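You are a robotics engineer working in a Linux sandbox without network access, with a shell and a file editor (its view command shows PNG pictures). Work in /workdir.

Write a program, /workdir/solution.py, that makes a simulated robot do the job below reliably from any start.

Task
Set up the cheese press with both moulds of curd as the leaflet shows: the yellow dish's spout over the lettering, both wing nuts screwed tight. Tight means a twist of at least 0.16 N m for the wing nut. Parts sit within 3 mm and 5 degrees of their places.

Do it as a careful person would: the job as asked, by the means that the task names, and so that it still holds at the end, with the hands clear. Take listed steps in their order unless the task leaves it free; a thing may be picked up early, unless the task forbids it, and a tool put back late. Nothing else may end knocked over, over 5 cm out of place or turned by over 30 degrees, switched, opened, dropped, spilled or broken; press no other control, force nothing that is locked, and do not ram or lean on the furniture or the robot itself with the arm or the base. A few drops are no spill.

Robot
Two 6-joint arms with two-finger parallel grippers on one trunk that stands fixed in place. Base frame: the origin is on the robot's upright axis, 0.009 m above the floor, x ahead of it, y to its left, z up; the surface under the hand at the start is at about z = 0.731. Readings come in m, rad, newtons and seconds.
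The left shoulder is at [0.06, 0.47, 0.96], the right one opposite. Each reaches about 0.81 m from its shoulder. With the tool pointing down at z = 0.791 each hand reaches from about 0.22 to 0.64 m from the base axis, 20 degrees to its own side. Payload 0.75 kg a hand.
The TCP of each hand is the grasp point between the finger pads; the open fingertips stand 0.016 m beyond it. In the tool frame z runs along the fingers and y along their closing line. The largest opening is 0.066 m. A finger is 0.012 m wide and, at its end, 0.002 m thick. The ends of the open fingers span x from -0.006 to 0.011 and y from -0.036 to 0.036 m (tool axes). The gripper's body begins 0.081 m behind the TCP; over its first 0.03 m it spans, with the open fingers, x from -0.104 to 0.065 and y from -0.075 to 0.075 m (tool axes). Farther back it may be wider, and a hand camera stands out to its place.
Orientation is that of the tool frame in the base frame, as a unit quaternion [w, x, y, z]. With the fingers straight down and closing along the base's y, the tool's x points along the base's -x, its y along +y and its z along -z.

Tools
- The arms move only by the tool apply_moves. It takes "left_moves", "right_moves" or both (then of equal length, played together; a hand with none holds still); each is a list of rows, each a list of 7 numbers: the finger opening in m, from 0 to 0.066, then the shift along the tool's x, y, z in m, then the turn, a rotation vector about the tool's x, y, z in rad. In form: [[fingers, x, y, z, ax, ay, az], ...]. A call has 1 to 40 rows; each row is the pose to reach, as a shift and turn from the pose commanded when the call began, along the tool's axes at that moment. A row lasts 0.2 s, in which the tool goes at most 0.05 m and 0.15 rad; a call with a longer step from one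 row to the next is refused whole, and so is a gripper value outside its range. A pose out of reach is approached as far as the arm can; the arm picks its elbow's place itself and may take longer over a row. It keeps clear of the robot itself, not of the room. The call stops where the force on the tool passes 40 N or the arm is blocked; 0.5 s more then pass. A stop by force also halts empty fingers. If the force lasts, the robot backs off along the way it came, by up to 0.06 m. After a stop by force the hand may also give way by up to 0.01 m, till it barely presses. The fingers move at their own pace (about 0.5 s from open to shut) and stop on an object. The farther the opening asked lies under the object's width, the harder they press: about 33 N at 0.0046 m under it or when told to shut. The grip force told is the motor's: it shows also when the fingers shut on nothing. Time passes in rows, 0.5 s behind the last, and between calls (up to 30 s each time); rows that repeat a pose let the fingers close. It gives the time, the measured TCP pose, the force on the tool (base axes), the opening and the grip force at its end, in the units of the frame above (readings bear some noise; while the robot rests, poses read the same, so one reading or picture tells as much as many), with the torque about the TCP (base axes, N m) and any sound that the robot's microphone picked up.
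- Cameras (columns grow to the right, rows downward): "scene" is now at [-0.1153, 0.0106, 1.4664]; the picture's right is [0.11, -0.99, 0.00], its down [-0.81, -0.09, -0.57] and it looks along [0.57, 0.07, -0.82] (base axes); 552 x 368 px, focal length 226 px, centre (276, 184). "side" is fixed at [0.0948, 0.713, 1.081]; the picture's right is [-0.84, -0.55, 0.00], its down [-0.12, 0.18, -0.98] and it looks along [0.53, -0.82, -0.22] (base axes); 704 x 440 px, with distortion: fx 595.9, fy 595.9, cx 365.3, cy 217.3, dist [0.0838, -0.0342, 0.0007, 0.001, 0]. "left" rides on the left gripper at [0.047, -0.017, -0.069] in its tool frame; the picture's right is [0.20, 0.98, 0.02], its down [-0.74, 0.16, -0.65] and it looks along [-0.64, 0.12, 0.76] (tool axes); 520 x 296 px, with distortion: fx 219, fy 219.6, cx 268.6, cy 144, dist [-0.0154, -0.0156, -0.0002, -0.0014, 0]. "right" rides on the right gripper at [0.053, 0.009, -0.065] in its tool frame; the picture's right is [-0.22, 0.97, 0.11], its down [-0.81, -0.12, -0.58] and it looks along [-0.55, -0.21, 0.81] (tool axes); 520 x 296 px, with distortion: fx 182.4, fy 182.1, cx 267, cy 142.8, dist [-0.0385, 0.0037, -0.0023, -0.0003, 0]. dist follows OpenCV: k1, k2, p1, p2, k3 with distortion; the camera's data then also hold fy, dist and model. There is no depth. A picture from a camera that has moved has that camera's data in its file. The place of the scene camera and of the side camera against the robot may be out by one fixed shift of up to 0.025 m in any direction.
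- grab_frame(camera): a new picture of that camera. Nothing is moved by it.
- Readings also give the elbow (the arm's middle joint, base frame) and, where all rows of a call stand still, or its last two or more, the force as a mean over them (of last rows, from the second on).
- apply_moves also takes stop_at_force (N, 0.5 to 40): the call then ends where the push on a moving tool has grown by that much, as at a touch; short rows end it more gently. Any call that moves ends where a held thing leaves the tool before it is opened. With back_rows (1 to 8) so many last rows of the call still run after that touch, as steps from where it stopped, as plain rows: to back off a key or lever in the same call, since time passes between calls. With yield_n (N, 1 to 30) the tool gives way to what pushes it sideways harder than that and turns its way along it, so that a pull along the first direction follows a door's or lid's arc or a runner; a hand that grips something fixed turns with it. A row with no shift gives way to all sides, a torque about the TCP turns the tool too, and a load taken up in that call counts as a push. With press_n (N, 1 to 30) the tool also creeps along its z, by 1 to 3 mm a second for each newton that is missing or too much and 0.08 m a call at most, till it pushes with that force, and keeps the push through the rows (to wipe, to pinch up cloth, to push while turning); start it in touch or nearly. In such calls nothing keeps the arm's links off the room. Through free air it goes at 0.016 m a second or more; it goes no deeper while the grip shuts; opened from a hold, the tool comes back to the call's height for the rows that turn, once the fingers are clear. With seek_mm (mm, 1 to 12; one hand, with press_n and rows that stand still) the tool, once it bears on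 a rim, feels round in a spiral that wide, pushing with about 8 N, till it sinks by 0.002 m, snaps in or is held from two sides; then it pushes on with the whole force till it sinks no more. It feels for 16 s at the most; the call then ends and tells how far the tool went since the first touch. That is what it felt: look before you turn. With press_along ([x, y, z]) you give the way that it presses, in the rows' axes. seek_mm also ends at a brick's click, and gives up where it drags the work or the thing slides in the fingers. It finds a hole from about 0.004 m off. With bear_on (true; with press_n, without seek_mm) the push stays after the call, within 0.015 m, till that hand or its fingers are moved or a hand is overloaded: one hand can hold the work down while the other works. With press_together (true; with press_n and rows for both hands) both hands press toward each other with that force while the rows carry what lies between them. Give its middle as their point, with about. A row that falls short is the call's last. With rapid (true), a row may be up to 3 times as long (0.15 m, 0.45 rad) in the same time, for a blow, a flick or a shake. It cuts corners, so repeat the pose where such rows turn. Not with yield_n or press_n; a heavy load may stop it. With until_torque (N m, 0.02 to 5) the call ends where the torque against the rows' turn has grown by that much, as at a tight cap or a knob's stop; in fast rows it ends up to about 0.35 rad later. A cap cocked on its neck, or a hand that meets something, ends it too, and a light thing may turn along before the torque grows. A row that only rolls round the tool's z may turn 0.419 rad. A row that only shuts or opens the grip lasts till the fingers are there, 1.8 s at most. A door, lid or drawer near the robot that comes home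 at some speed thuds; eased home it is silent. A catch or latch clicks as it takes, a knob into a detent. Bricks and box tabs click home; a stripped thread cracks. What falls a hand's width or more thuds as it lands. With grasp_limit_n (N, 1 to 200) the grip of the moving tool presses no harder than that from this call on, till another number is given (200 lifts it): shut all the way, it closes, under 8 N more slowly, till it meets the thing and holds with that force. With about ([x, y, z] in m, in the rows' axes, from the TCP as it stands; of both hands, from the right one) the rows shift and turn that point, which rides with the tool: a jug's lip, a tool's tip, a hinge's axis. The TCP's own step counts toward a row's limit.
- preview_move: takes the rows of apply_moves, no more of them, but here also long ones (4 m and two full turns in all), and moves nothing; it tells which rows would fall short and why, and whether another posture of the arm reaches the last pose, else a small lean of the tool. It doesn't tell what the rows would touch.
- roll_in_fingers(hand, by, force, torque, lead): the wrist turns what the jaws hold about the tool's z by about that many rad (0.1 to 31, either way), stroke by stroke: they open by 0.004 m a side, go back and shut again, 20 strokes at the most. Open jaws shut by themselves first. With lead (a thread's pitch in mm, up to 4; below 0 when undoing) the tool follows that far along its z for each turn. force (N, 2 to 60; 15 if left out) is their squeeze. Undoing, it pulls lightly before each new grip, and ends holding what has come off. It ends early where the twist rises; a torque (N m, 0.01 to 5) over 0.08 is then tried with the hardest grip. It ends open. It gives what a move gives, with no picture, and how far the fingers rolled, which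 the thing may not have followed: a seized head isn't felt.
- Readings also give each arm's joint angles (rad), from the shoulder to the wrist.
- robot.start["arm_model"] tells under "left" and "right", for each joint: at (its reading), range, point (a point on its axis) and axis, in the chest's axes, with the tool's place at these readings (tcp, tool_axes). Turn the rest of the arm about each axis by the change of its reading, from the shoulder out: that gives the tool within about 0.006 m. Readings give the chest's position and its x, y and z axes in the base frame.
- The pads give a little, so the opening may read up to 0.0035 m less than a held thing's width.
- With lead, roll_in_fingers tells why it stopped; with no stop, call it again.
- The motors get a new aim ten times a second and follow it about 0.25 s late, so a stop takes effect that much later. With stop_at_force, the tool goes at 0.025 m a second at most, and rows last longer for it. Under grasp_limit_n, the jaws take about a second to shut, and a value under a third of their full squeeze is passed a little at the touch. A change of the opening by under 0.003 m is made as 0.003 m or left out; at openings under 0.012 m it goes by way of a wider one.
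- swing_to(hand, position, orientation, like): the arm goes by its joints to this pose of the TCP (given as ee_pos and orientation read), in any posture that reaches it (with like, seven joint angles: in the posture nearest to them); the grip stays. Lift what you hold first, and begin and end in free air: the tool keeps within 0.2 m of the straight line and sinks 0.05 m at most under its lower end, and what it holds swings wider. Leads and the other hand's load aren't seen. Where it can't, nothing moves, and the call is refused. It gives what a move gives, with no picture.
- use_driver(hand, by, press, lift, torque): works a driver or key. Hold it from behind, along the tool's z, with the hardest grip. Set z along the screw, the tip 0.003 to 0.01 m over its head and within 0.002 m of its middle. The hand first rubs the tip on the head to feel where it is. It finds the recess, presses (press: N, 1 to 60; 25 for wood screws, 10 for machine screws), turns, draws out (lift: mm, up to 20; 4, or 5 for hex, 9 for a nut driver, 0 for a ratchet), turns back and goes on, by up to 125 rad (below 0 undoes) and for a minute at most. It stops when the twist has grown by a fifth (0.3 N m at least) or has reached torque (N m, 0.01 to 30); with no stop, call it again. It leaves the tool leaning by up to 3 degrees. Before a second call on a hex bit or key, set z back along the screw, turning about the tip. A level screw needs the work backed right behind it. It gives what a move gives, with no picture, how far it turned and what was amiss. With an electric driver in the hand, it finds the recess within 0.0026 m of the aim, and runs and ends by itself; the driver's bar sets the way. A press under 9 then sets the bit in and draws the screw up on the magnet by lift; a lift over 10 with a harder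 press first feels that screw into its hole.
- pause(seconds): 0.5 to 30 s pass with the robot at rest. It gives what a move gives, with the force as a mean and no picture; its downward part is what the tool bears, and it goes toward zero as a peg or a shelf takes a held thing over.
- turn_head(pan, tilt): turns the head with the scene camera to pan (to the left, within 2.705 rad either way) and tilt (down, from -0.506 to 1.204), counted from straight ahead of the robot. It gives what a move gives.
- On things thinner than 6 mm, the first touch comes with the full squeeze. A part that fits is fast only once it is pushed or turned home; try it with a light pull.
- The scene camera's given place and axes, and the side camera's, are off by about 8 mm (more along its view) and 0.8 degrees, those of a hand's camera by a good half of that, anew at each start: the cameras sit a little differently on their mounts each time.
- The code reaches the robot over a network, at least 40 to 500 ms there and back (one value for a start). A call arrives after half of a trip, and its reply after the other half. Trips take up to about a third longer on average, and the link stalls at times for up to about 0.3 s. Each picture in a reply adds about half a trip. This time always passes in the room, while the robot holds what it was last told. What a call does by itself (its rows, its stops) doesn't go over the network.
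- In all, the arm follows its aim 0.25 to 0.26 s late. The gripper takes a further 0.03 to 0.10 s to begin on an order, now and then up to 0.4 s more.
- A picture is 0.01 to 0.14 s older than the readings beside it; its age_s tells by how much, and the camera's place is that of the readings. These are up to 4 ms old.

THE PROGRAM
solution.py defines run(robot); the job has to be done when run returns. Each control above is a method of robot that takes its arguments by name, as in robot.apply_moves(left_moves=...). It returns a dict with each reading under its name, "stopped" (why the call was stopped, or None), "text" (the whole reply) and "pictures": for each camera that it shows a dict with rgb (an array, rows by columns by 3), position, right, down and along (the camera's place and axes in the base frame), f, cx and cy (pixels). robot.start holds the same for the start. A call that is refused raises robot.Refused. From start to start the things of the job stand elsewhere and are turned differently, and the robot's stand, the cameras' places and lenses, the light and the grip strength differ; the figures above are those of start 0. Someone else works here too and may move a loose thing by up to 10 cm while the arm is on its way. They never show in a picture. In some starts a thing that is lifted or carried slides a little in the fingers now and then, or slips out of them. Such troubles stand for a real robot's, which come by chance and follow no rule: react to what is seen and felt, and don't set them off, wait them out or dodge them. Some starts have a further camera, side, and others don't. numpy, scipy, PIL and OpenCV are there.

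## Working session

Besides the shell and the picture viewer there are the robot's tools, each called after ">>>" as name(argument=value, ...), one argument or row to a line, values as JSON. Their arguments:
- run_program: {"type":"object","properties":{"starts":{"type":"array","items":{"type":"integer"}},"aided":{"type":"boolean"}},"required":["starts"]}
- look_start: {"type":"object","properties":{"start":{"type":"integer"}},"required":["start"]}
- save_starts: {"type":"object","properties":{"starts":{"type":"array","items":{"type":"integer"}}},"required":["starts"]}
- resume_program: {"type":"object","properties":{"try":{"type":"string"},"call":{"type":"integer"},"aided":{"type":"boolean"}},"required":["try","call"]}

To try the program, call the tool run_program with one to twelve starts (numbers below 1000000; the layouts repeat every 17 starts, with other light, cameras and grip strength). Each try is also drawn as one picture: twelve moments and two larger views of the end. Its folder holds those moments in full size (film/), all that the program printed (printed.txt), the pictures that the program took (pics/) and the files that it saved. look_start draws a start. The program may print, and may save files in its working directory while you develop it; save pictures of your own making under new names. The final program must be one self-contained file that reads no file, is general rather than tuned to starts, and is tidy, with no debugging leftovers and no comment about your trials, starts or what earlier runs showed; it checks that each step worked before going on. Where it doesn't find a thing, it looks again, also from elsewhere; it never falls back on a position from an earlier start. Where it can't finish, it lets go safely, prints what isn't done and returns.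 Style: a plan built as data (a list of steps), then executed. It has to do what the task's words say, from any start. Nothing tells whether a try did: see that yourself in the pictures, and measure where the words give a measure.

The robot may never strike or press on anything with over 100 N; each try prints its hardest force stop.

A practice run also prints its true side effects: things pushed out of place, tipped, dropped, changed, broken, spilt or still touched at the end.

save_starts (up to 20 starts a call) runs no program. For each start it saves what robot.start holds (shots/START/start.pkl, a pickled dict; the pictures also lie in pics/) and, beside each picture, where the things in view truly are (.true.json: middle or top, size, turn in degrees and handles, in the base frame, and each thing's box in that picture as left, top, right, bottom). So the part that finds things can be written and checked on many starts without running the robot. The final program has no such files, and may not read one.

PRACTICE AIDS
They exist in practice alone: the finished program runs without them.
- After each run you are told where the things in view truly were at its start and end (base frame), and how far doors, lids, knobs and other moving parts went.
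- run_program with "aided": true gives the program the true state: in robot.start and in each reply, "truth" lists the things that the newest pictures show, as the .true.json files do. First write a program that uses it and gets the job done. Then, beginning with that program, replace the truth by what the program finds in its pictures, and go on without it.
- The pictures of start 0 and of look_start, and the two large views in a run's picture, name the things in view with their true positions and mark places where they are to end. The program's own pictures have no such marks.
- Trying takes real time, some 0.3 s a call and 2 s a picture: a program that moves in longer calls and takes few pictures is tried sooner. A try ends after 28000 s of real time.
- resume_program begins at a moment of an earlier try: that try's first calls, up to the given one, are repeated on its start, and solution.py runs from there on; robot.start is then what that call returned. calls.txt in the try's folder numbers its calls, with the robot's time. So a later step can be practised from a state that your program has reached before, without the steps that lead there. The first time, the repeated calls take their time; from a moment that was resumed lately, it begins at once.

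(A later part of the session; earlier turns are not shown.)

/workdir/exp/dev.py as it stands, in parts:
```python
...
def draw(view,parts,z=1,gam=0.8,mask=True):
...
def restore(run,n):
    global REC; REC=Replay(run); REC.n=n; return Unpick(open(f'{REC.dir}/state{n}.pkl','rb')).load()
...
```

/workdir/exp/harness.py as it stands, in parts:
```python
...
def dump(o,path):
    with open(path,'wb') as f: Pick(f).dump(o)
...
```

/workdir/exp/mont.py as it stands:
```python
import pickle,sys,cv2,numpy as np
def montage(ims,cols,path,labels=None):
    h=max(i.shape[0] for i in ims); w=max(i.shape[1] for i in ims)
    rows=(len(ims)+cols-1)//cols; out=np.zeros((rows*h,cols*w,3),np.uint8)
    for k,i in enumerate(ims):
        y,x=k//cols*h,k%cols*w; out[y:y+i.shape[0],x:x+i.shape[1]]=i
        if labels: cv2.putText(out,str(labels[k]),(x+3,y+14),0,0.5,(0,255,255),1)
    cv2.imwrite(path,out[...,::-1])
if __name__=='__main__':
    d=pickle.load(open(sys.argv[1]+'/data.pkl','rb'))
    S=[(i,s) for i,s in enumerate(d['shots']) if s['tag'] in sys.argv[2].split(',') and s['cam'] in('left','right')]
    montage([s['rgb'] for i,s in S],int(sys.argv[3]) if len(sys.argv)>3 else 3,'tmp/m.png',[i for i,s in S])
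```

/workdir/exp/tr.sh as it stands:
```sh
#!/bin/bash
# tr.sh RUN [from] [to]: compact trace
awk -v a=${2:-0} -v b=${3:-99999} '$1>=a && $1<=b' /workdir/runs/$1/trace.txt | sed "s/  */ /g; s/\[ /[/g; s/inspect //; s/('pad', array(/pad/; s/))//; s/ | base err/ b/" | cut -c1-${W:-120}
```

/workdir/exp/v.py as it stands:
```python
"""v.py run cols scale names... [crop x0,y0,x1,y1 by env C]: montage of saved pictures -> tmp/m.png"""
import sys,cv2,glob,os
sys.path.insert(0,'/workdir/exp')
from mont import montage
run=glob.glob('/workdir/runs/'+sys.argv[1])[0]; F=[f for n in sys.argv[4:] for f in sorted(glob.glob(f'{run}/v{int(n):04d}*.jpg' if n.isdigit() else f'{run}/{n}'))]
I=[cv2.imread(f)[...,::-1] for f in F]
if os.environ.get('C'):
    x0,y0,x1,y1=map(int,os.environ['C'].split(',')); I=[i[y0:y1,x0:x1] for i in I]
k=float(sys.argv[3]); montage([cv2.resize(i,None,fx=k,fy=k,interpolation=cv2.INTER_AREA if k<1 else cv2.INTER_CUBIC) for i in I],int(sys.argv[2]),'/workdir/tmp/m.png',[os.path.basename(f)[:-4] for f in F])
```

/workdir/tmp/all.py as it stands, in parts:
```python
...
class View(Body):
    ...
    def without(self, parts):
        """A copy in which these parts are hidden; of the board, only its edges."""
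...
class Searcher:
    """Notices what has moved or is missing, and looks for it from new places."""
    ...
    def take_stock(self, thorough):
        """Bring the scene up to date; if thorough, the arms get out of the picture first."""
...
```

```bash
cd /workdir; W=100 exp/tr.sh 029_start26 94 333 | grep -v locate | sed 's/ err \[[^]]*\]//; s/ b \[.*//' | paste -sd'|' | fold -w 4000;  W=130 exp/tr.sh 029_start23 363 473
```

```text
94 dish 0.76 [0.6 1. 35.4] -0.1 tilt 0.2/0|94 #### stand the left mould in the dish clock 171.0 cpu 61 real 215|95 == transfer mould left pad [0. 0. 51.6] lean 38 cant 0 cost 3.1 |113 mould 0.81 [-42.5 -1.5 52.8] -49.9 tilt 0.5/1|118 mould 0.8 [-41.7 0.1 48.8] -49.7 tilt 0.2/1|121 mould 0.8 [-41.7 0.9 40.8] -50.3 tilt 0.4/0|125 mould 0.73 [-41.8 1.4 40.6] -50.4 tilt 0.7/0|125 #### stand the right mould in the dish clock 236.7 cpu 64 real 276|126 == transfer mould left pad [0. 0. 51.6] lean 37 cant 0 cost 4.6 |143 mould 0.78 [36.7 -1.3 44.7] 59.7 tilt 1.8/1|148 mould 0.78 [46.3 0.6 51.2] 59.6 tilt 0.6/1|153 mould 0.79 [42. 1.4 48.2] 59.6 tilt 0.2/1|156 mould 0.79 [43.2 1. 41.6] 59.0 tilt 1.3/0|160 mould 0.75 [42.3 1.4 41. ] 59.0 tilt 1.0/0|160 #### put a follower on the left curd clock 294.4 cpu 67 real 347|161 == transfer follower right pad [0. 0. 32.1] lean 15 cant -0 cost 1.0 |181 follower 0.63 [-40.8 3.2 123.4] 49.2 tilt 0.6/1|184 follower 0.6 [-42.1 1.8 115. ] 49.1 tilt 0.5/0|187 follower 0.66 [-41.6 0.8 101.5] 49.0 tilt 0.4/0|192 follower 0.62 [-42.7 -0.1 90.4] 49.0 tilt 1.1/0|192 #### put a follower on the right curd clock 353.3 cpu 70 real 404|193 == transfer follower right pad [0. 0. 32.1] lean 7 cant 0 cost 0.5 |214 follower 0.69 [43.8 2.5 126.5] 28.9 tilt 0.5/1|218 follower 0.65 [43.2 0.6 114.9] 28.9 tilt 0.5/1|221 follower 0.66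 [44.1 0.1 100.6] 28.8 tilt 0.7/0|226 follower 0.55 [42.5 1.7 90.4] 28.8 tilt 2.4/0|226 #### lower the beam over the studs clock 423.5 cpu 74 real 477|227 == transfer beam right pad [-112.9 0. 14.7] lean 26 cant -21 cost 28.7 |247 beam 0.84 [4.2 1.6 184.3] -0.7 tilt 1.7/2|250 beam 0.83 [1. -0.3 176.9] -0.2 tilt 0.1/0|253 beam 0.82 [-0.1 -0.2 159.4] -0.0 tilt 0.8/1|258 beam 0.68 [-0.1 0.5 140.4] -0.2 tilt 0.3/0|258 #### put a wing nut on the left stud clock 493.6 cpu 81 real 559|259 == transfer nut right pad [0. 0. 14.6] lean 30 cant -0 cost 10.3 |279 nut 0.67 [-110.4 -2.5 182.9] 45.3 tilt 2.0/2|284 nut 0.65 [-107.1 0.9 178.2] 45.6 tilt 0.9/1|287 nut 0.64 [-109.4 0.1 172.7] 45.9 tilt 1.1/0|290 nut 0.66 [-109.4 1. 182.9] 45.3 tilt 1.2/1|294 nut 0.66 [-107.9 0.2 179.9] 45.7 tilt 0.2/1|297 nut 0.67 [-108.3 -0.5 170.7] 46.4 tilt 1.2/0|301 nut 0.66 [-108.6 -0.4 168.3] 45.8 tilt 1.7/0|301 #### put a wing nut on the right stud clock 565.9 cpu 86 real 631|302 == transfer nut right pad [0. 0. 5.6] lean 8 cant 0 cost 0.4 |323 nut 0.54 [107.3 1.8 187.3] 14.2 tilt 0.6/2|326 nut 0.49 [108.9 0.6 178.3] 13.7 tilt 1.5/1|326 nut 0.46 [109.3 0.8 178.8] 13.3 tilt 3.0/1|329 nut 0.44 [108.3 -1. 169.2] 13.9 tilt 2.1/0|329 nut 0.43 [108.2 -1. 169.2] 13.8 tilt 2.3/0|333 nut 0.62 [108.2 -0.2 168.6] 13.2 tilt 0.5/0|333 #### screw the left wing nut tight clock 630.8 cpu 93 real 696
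363 SEARCH nut [(array([625.6, -243.8, 751.2]), 0, 0.53)] [([0.623, -0.25, 0.763], 14.0, 0), ([0.544, -0.374, 0.763], -34.0, 0)]
363 == transfer nut right pad [0. 0. 6.2] lean 15 cant -0 cost 6.7 [340. -40. 739.2]
365 locate nut 0.71 err [2.8 7.1 -0.1] tilt 0.0/0 w 30.5 
369 locate nut 0.68 err [2.1 7.1 0.4] tilt 0.1/0 w 30.5 
373 locate nut 0.69 err [1.3 7.5 1. ] tilt 1.9/0 w 17.5 pad[1.1, -0.4, 5.1]
375 locate nut 0.63 err [0.6 2.8 3.3] tilt 1.2/2 w 16.8 pad[1.9, -0.6, 5.3]
378 == transfer nut left pad [0. 0. 6.6] lean 22 cant 0 cost 1.0 
381 locate nut 0.72 err [-0.5 7.8 3.3] tilt 0.3/0 w 31.0 
383 locate nut 0.68 err [-0.9 8.1 3. ] tilt 0.3/0 w 31.0 
386 SETBACK Setback('the fingers missed the nut') ['fit:1788', 'pick:1696']
388 #### put a wing nut on the left stud clock 747.5 cpu 97 real 785
390 == transfer nut left pad [0. 0. 6.6] lean 22 cant -0 cost 1.3 
392 locate nut 0.66 err [1.7 5. 2.9] tilt 0.3/0 w 31.0 
396 locate nut 0.69 err [2.1 4.8 3.3] tilt 0.3/0 w 31.0 
400 locate nut 0.64 err [2.4 4.3 4.3] tilt 0.8/1 w 16.3 pad[-0.7, 0.5, 6.9]
401 SETBACK Stopped('the left arm was stopped: stopped in row 26 (left hand): the held thing left the tool; the commanded pose is 
402 LOST nut [433.3 -42.3 919. ]
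404 #### put a wing nut on the left stud clock 784.4 cpu 100 real 814
414 SEARCH nut [] [([0.439, -0.08, 0.763], -99.0, 0), ([0.544, -0.374, 0.763], -34.0, 0)]
453 SEARCH nut [] [([0.439, -0.08, 0.763], -99.0, 0), ([0.544, -0.374, 0.763], -34.0, 0)]
453 == transfer nut right pad [0. 0. 7.3] lean 38 cant 0 cost 2.0 
456 locate nut 0.71 err [3.8 6.2 0.1] tilt 0.1/0 w 30.7 
459 locate nut 0.75 err [3.8 6.2 0.8] tilt 0.1/0 w 30.7 
465 locate nut 0.69 err [3.7 5.7 2.3] tilt 1.4/0 w 17.3 pad[-0.8, -0.5, 5.2]
468 locate nut 0.7 err [1. 5.4 4.9] tilt 4.7/2 w 17.3 pad[-1.9, -0.7, 4. ]
473 nut 0.59 [-108.4 -1. 180.8] -14.3 err [1.3 7.4 0. ] tilt 3.9/6 b [0.9 6.7 -0.9]
```

```bash
cd /workdir; for s in 19 26; do grep -E " turn | gap " runs/029_start$s/trace.txt | awk '{printf "%s | ", $0}' | sed 's/turn //g; s/lean //g; s/False/-/g'; echo; done
```

```text
347 gap 9.5 [0.505, -0.108, 0.916] rel 0 | 350 right -15 w 2.9 by 86 - | 353 gap 8.9 [0.504, -0.108, 0.916] rel 94 | 356 right -15 w 48.0 by 89 - | 359 gap 9.5 [0.504, -0.108, 0.915] rel 5 | 362 right -15 w 2.9 by 91 - | 365 gap 8.1 [0.504, -0.108, 0.915] rel 94 | 368 right -15 w 48.0 by 90 - | 371 gap 10.2 [0.504, -0.108, 0.915] rel 3 | 374 right -15 w 2.9 by 90 - | 377 gap 7.8 [0.504, -0.108, 0.915] rel 94 | 380 right -15 w 48.0 by 90 - | 383 gap 9.3 [0.504, -0.108, 0.914] rel 3 | 386 right -15 w 2.9 by 90 - | 389 gap 7.1 [0.504, -0.108, 0.914] rel 94 | 392 right -15 w 48.0 by 90 - | 395 gap 7.9 [0.503, -0.108, 0.914] rel 4 | 398 right -15 w 2.9 by 90 - | 401 gap 6.5 [0.503, -0.108, 0.913] rel 93 | 404 right -15 w 48.0 by 90 - | 407 gap 8.1 [0.502, -0.108, 0.913] rel 3 | 410 right -15 w 2.9 by 90 - | 413 gap 5.8 [0.502, -0.108, 0.913] rel 94 | 416 right -15 w 48.0 by 90 - | 419 gap 6.7 [0.502, -0.108, 0.913] rel 4 | 422 right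 -15 w 2.9 by 91 - | 425 gap 4.9 [0.502, -0.108, 0.912] rel 93 | 428 right -15 w 48.0 by 90 - | 431 gap 5.5 [0.502, -0.108, 0.912] rel 3 | 434 right -15 w 2.9 by 90 - | 437 gap 4.4 [0.502, -0.108, 0.912] rel 93 | 440 right -15 w 48.0 by 90 - | 443 gap 5.2 [0.501, -0.108, 0.911] rel 4 | 446 right -15 w 2.9 by 91 - | 449 gap 3.8 [0.501, -0.107, 0.911] rel 93 | 452 right -15 w 48.0 by 89 - | 455 gap 5.2 [0.501, -0.107, 0.911] rel 4 | 
338 gap 11.1 [0.489, 0.043, 0.92] rel 46 | 341 left -30 w 3.1 by 47 - | 344 gap 10.0 [0.49, 0.043, 0.92] rel 0 | 347 left -30 w 49.3 by 90 - | 350 gap 10.4 [0.489, 0.043, 0.919] rel 89 | 353 left -30 w 3.1 by 91 - | 356 gap 9.5 [0.489, 0.043, 0.919] rel 179 | 359 left -30 w 49.3 by 89 - | 362 gap 10.3 [0.489, 0.043, 0.919] rel 90 | 365 left -30 w 3.1 by 92 - | 368 gap 9.0 [0.49, 0.043, 0.919] rel 179 | 371 left -30 w 49.3 by 90 - | 374 gap 10.1 [0.489, 0.043, 0.918] rel 87 | 377 left -30 w 3.1 by 90 - | 380 gap 8.2 [0.49, 0.043, 0.918] rel 0 | 384 left -30 w 49.3 by 90 - | 387 gap 9.6 [0.49, 0.043, 0.918] rel 90 | 390 left -30 w 3.1 by 91 - | 393 gap 6.5 [0.49, 0.044, 0.917] rel 179 | 396 left -30 w 49.3 by 89 - | 399 gap 6.2 [0.49, 0.043, 0.917] rel 90 | 402 left -30 w 3.1 by 92 - | 405 gap 5.1 [0.491, 0.043, 0.917] rel 0 | 408 left -30 w 49.3 by 91 - | 411 gap 6.4 [0.491, 0.043, 0.916] rel 88 | 414 left -30 w 3.1 by 91 - | 417 gap 4.7 [0.491, 0.043, 0.916] rel 178 | 420 left -30 w 49.3 by 88 - | 423 gap 4.2 [0.491, 0.043, 0.916] rel 90 | 426 left -30 w 3.1 by 91 - | 429 gap 5.2 [0.491, 0.043, 0.915] rel 0 | 432 left -30 w 49.3 by 90 - | 435 gap 4.3 [0.491, 0.043, 0.915] rel 90 | 
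```

```bash
cd /workdir; W=130 exp/tr.sh 029_start26 126 148; awk '$1>=133 && $1<=148' runs/029_start26/log.txt | cut -c1-160;  awk '$1>=379 && $1<=402' runs/029_start23/log.txt | cut -c1-160; python exp/v.py 029_start23 2 0.7 375 383 396 400
```

```text
126 == transfer mould left pad [0. 0. 51.6] lean 37 cant 0 cost 4.6 
129 locate mould 0.79 err [-0.1 -1. -1. ] tilt 0.2/0 w 66.0 
132 locate mould 0.8 err [-0.3 -1.2 -0.5] tilt 0.2/0 w 66.0 
136 locate mould 0.76 err [0.4 -0.5 -0.2] tilt 1.8/0 w 55.1 pad[-0. , -0.1, 53.3]
138 locate mould 0.84 err [-0.2 -1.7 0.3] tilt 1.6/2 w 55.1 pad[0. , 0.2, 53. ]
143 mould 0.78 [36.7 -1.3 44.7] 59.7 err [-0.4 -0.9 0.1] tilt 1.8/1 b [-0.1 -1.2 -0.8]
148 mould 0.78 [46.3 0.6 51.2] 59.6 err [-0.9 -0.9 -0.5] tilt 0.6/1 b [-0.2 -0.9 -0.6]
133 apply_moves left {'left_moves': 4} 254.0 None [0.5076, 0.1689, 0.805] [-0.8, -1.0, 3.4] [0.18, 0.14, 0.25] 0.066 0.0 []
134 apply_moves left {'left_moves': 2} 255.7 None [0.5081, 0.1689, 0.8053] [3.1, -3.4, -0.2] [0.18, 0.07, 0.16] 0.0551 32.9 []
135 apply_moves left {'left_moves': 7} 257.9 None [0.5079, 0.1692, 0.8458] [1.5, -1.2, -7.5] [-0.15, -0.1, -0.21] 0.0551 33.1 []
137 apply_moves left {'left_moves': 25} 264.5 None [0.4915, -0.0937, 0.8865] [1.3, -3.2, 1.9] [0.26, 0.07, 0.03] 0.0551 32.9 []
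139 apply_moves left {'left_moves': 5} 266.8 None [0.493, -0.0896, 0.8477] [-8.3, 10.9, 2.9] [0.25, 0.25, 0.03] 0.0551 33.2 []
141 apply_moves right {'right_moves': 21} 273.0 None [0.4716, -0.2211, 0.8623] [-0.2, -0.5, 3.0] [0.01, 0.01, 0.13] 0.066 0.0 []
144 apply_moves left {'left_moves': 2} 275.3 None [0.4932, -0.0939, 0.8496] [14.0, -18.3, -4.0] [0.28, 0.11, 0.01] 0.0551 33.0 []
145 apply_moves left {'left_moves': 2} 276.5 None [0.4956, -0.0968, 0.8576] [12.8, -18.0, -5.0] [0.26, 0.13, 0.02] 0.0551 33.0 []
146 apply_moves left {'left_moves': 3} 277.9 None [0.4954, -0.0971, 0.8536] [-13.6, 16.8, -1.1] [-0.16, -0.25, -0.03] 0.0551 32.9 []
379 apply_moves right {'right_moves': 30} 730.3 None [0.3405, -0.61, 1.0295] [7.2, -3.5, 0.4] [-0.04, -0.26, 0.02] 0.0307 0.0 []
380 apply_moves left {'left_moves': 33} 737.6 None [0.3451, -0.0388, 0.8121] [-4.9, 7.6, 3.3] [0.22, 0.11, -0.08] 0.031 0.1 []
382 apply_moves left {'left_moves': 4} 739.7 None [0.3446, -0.033, 0.7932] [2.0, -2.5, 4.3] [0.21, 0.19, -0.08] 0.031 0.0 []
384 apply_moves left {'left_moves': 4} 741.7 None [0.3456, -0.0324, 0.7695] [-1.6, 3.2, 3.2] [0.21, 0.13, -0.1] 0.031 0.0 []
385 apply_moves left {'left_moves': 2} 742.8 None [0.3441, -0.033, 0.77] [-2.3, 2.3, -4.0] [-0.17, -0.24, 0.02] 0.031 0.1 []
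386 apply_moves left {'left_moves': 2} 744.4 None [0.3451, -0.0343, 0.7741] [0.3, -0.7, 2.2] [0.25, 0.13, -0.12] 0.003 33.5 []
387 apply_moves left {'left_moves': 2} 745.4 None [0.3456, -0.0338, 0.774] [-3.9, 5.5, 0.8] [-0.16, -0.18, 0.1] 0.017 0.1 []
388 apply_moves left {'left_moves': 7} 747.5 None [0.3454, -0.0342, 0.8088] [-0.5, 0.8, -7.5] [-0.26, -0.12, 0.07] 0.017 0.1 []
389 apply_moves left {'left_moves': 33} 754.8 None [0.3542, 0.5972, 1.0341] [8.0, 4.5, 1.8] [0.04, -0.27, 0.01] 0.017 0.1 []
391 apply_moves left {'left_moves': 32} 763.4 None [0.3383, -0.0274, 0.8044] [-6.2, 7.8, 2.9] [0.2, 0.15, -0.09] 0.031 0.0 []
393 apply_moves left {'left_moves': 4} 765.5 None [0.3446, -0.0339, 0.7891] [-6.0, 7.9, 2.4] [0.18, 0.19, -0.09] 0.031 0.1 []
394 apply_moves left {'left_moves': 2} 766.5 None [0.3447, -0.0341, 0.7884] [-5.9, 8.7, 2.4] [0.2, 0.18, -0.06] 0.031 0.1 []
395 apply_moves left {'left_moves': 2} 767.6 None [0.3447, -0.0361, 0.7889] [-6.4, 7.7, 1.7] [-0.14, -0.23, 0.01] 0.031 0.0 []
397 apply_moves left {'left_moves': 4} 769.7 None [0.3457, -0.0376, 0.7682] [-5.9, 10.0, 3.4] [0.19, 0.17, -0.08] 0.031 0.0 []
398 apply_moves left {'left_moves': 2} 770.7 None [0.3464, -0.0374, 0.7682] [-1.4, 1.8, -0.1] [-0.17, -0.05, 0.11] 0.0163 32.9 []
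399 apply_moves left {'left_moves': 7} 772.8 None [0.346, -0.038, 0.8061] [2.3, -4.0, -5.2] [0.04, 0.12, -0.01] 0.0163 33.6 []
401 apply_moves left {'left_moves': 40} 780.1 stopped in row 26 (left hand): the held thing left the tool; the commanded pose is now the measured one [0.4284, -
402 apply_moves left {'left_moves': 2} 781.2 None [0.4292, -0.0364, 0.9414] [-0.5, -0.4, -3.7] [0.21, 0.1, -0.02] 0.0 25.1 []
```

View /workdir/tmp/m.png

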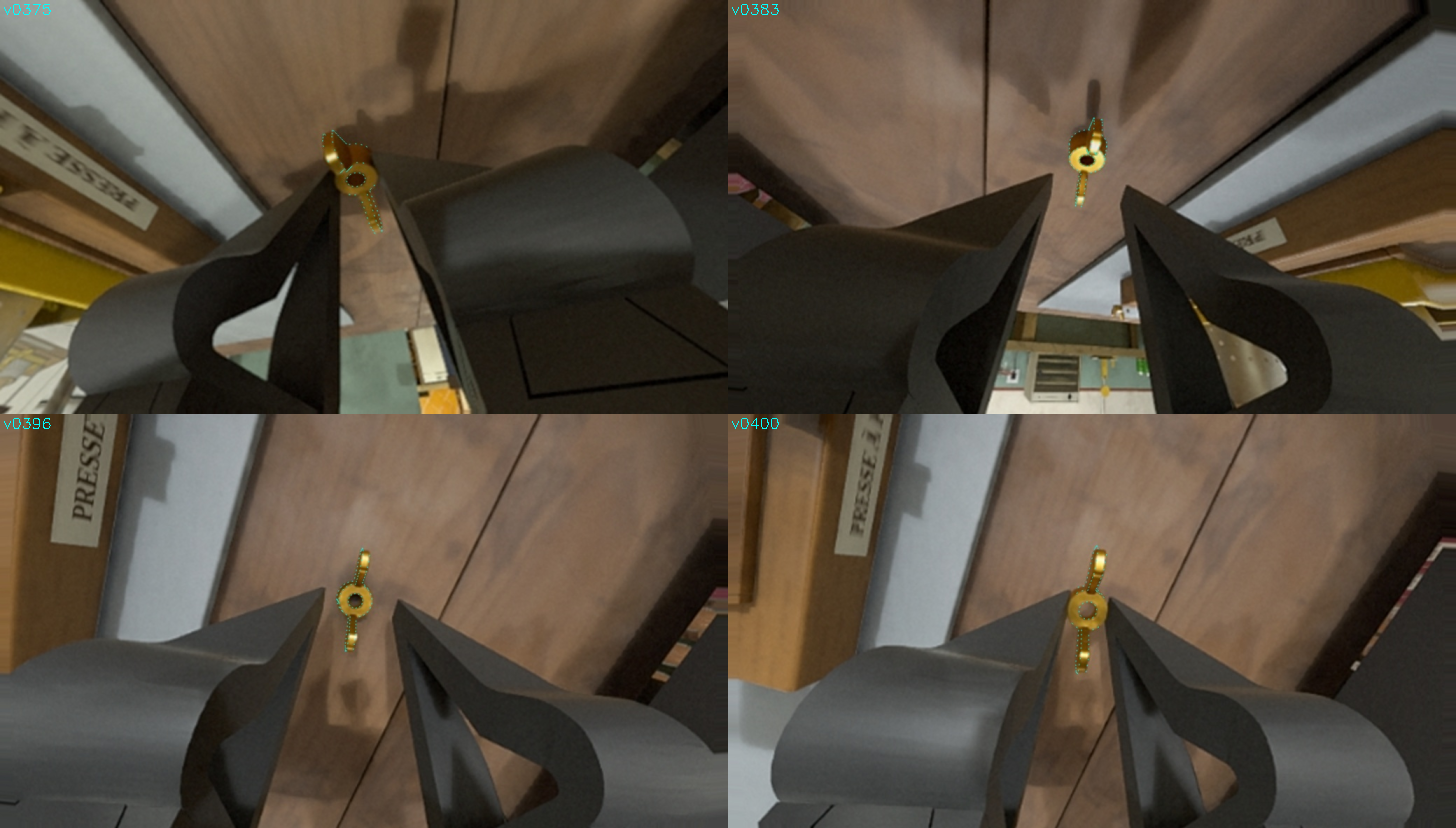

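```bash
cd /workdir/exp; cat > s15.py <<'EOF'
"""replay a take_stock; keep what the search got"""
from dev import *
import dev
class Done(Exception): pass
J=restore(sys.argv[1],int(sys.argv[2]))
def stop(s,kind,views,area):
    T=[t for n in range(int(sys.argv[2]),dev.REC.n+1) for t in dev.REC.tape[n].get('truth',[])][::-1]
    for v in views: v.__dict__.pop('field',None)
    dump((views,s.scene,T,kind,area),f'/workdir/tmp/se_{sys.argv[1]}_{sys.argv[2]}.pkl')
    montage([draw(v.without([s.scene.board,*s.scene.parts]),s.scene.parts,z=2) for v in views],2,'/workdir/tmp/m.png'); raise Done
Searcher.add_likeliest=stop
try: J.searcher.take_stock(True)
except Done: pass
EOF
python s15.py 029_start23 404
```

```text
(no output)
```

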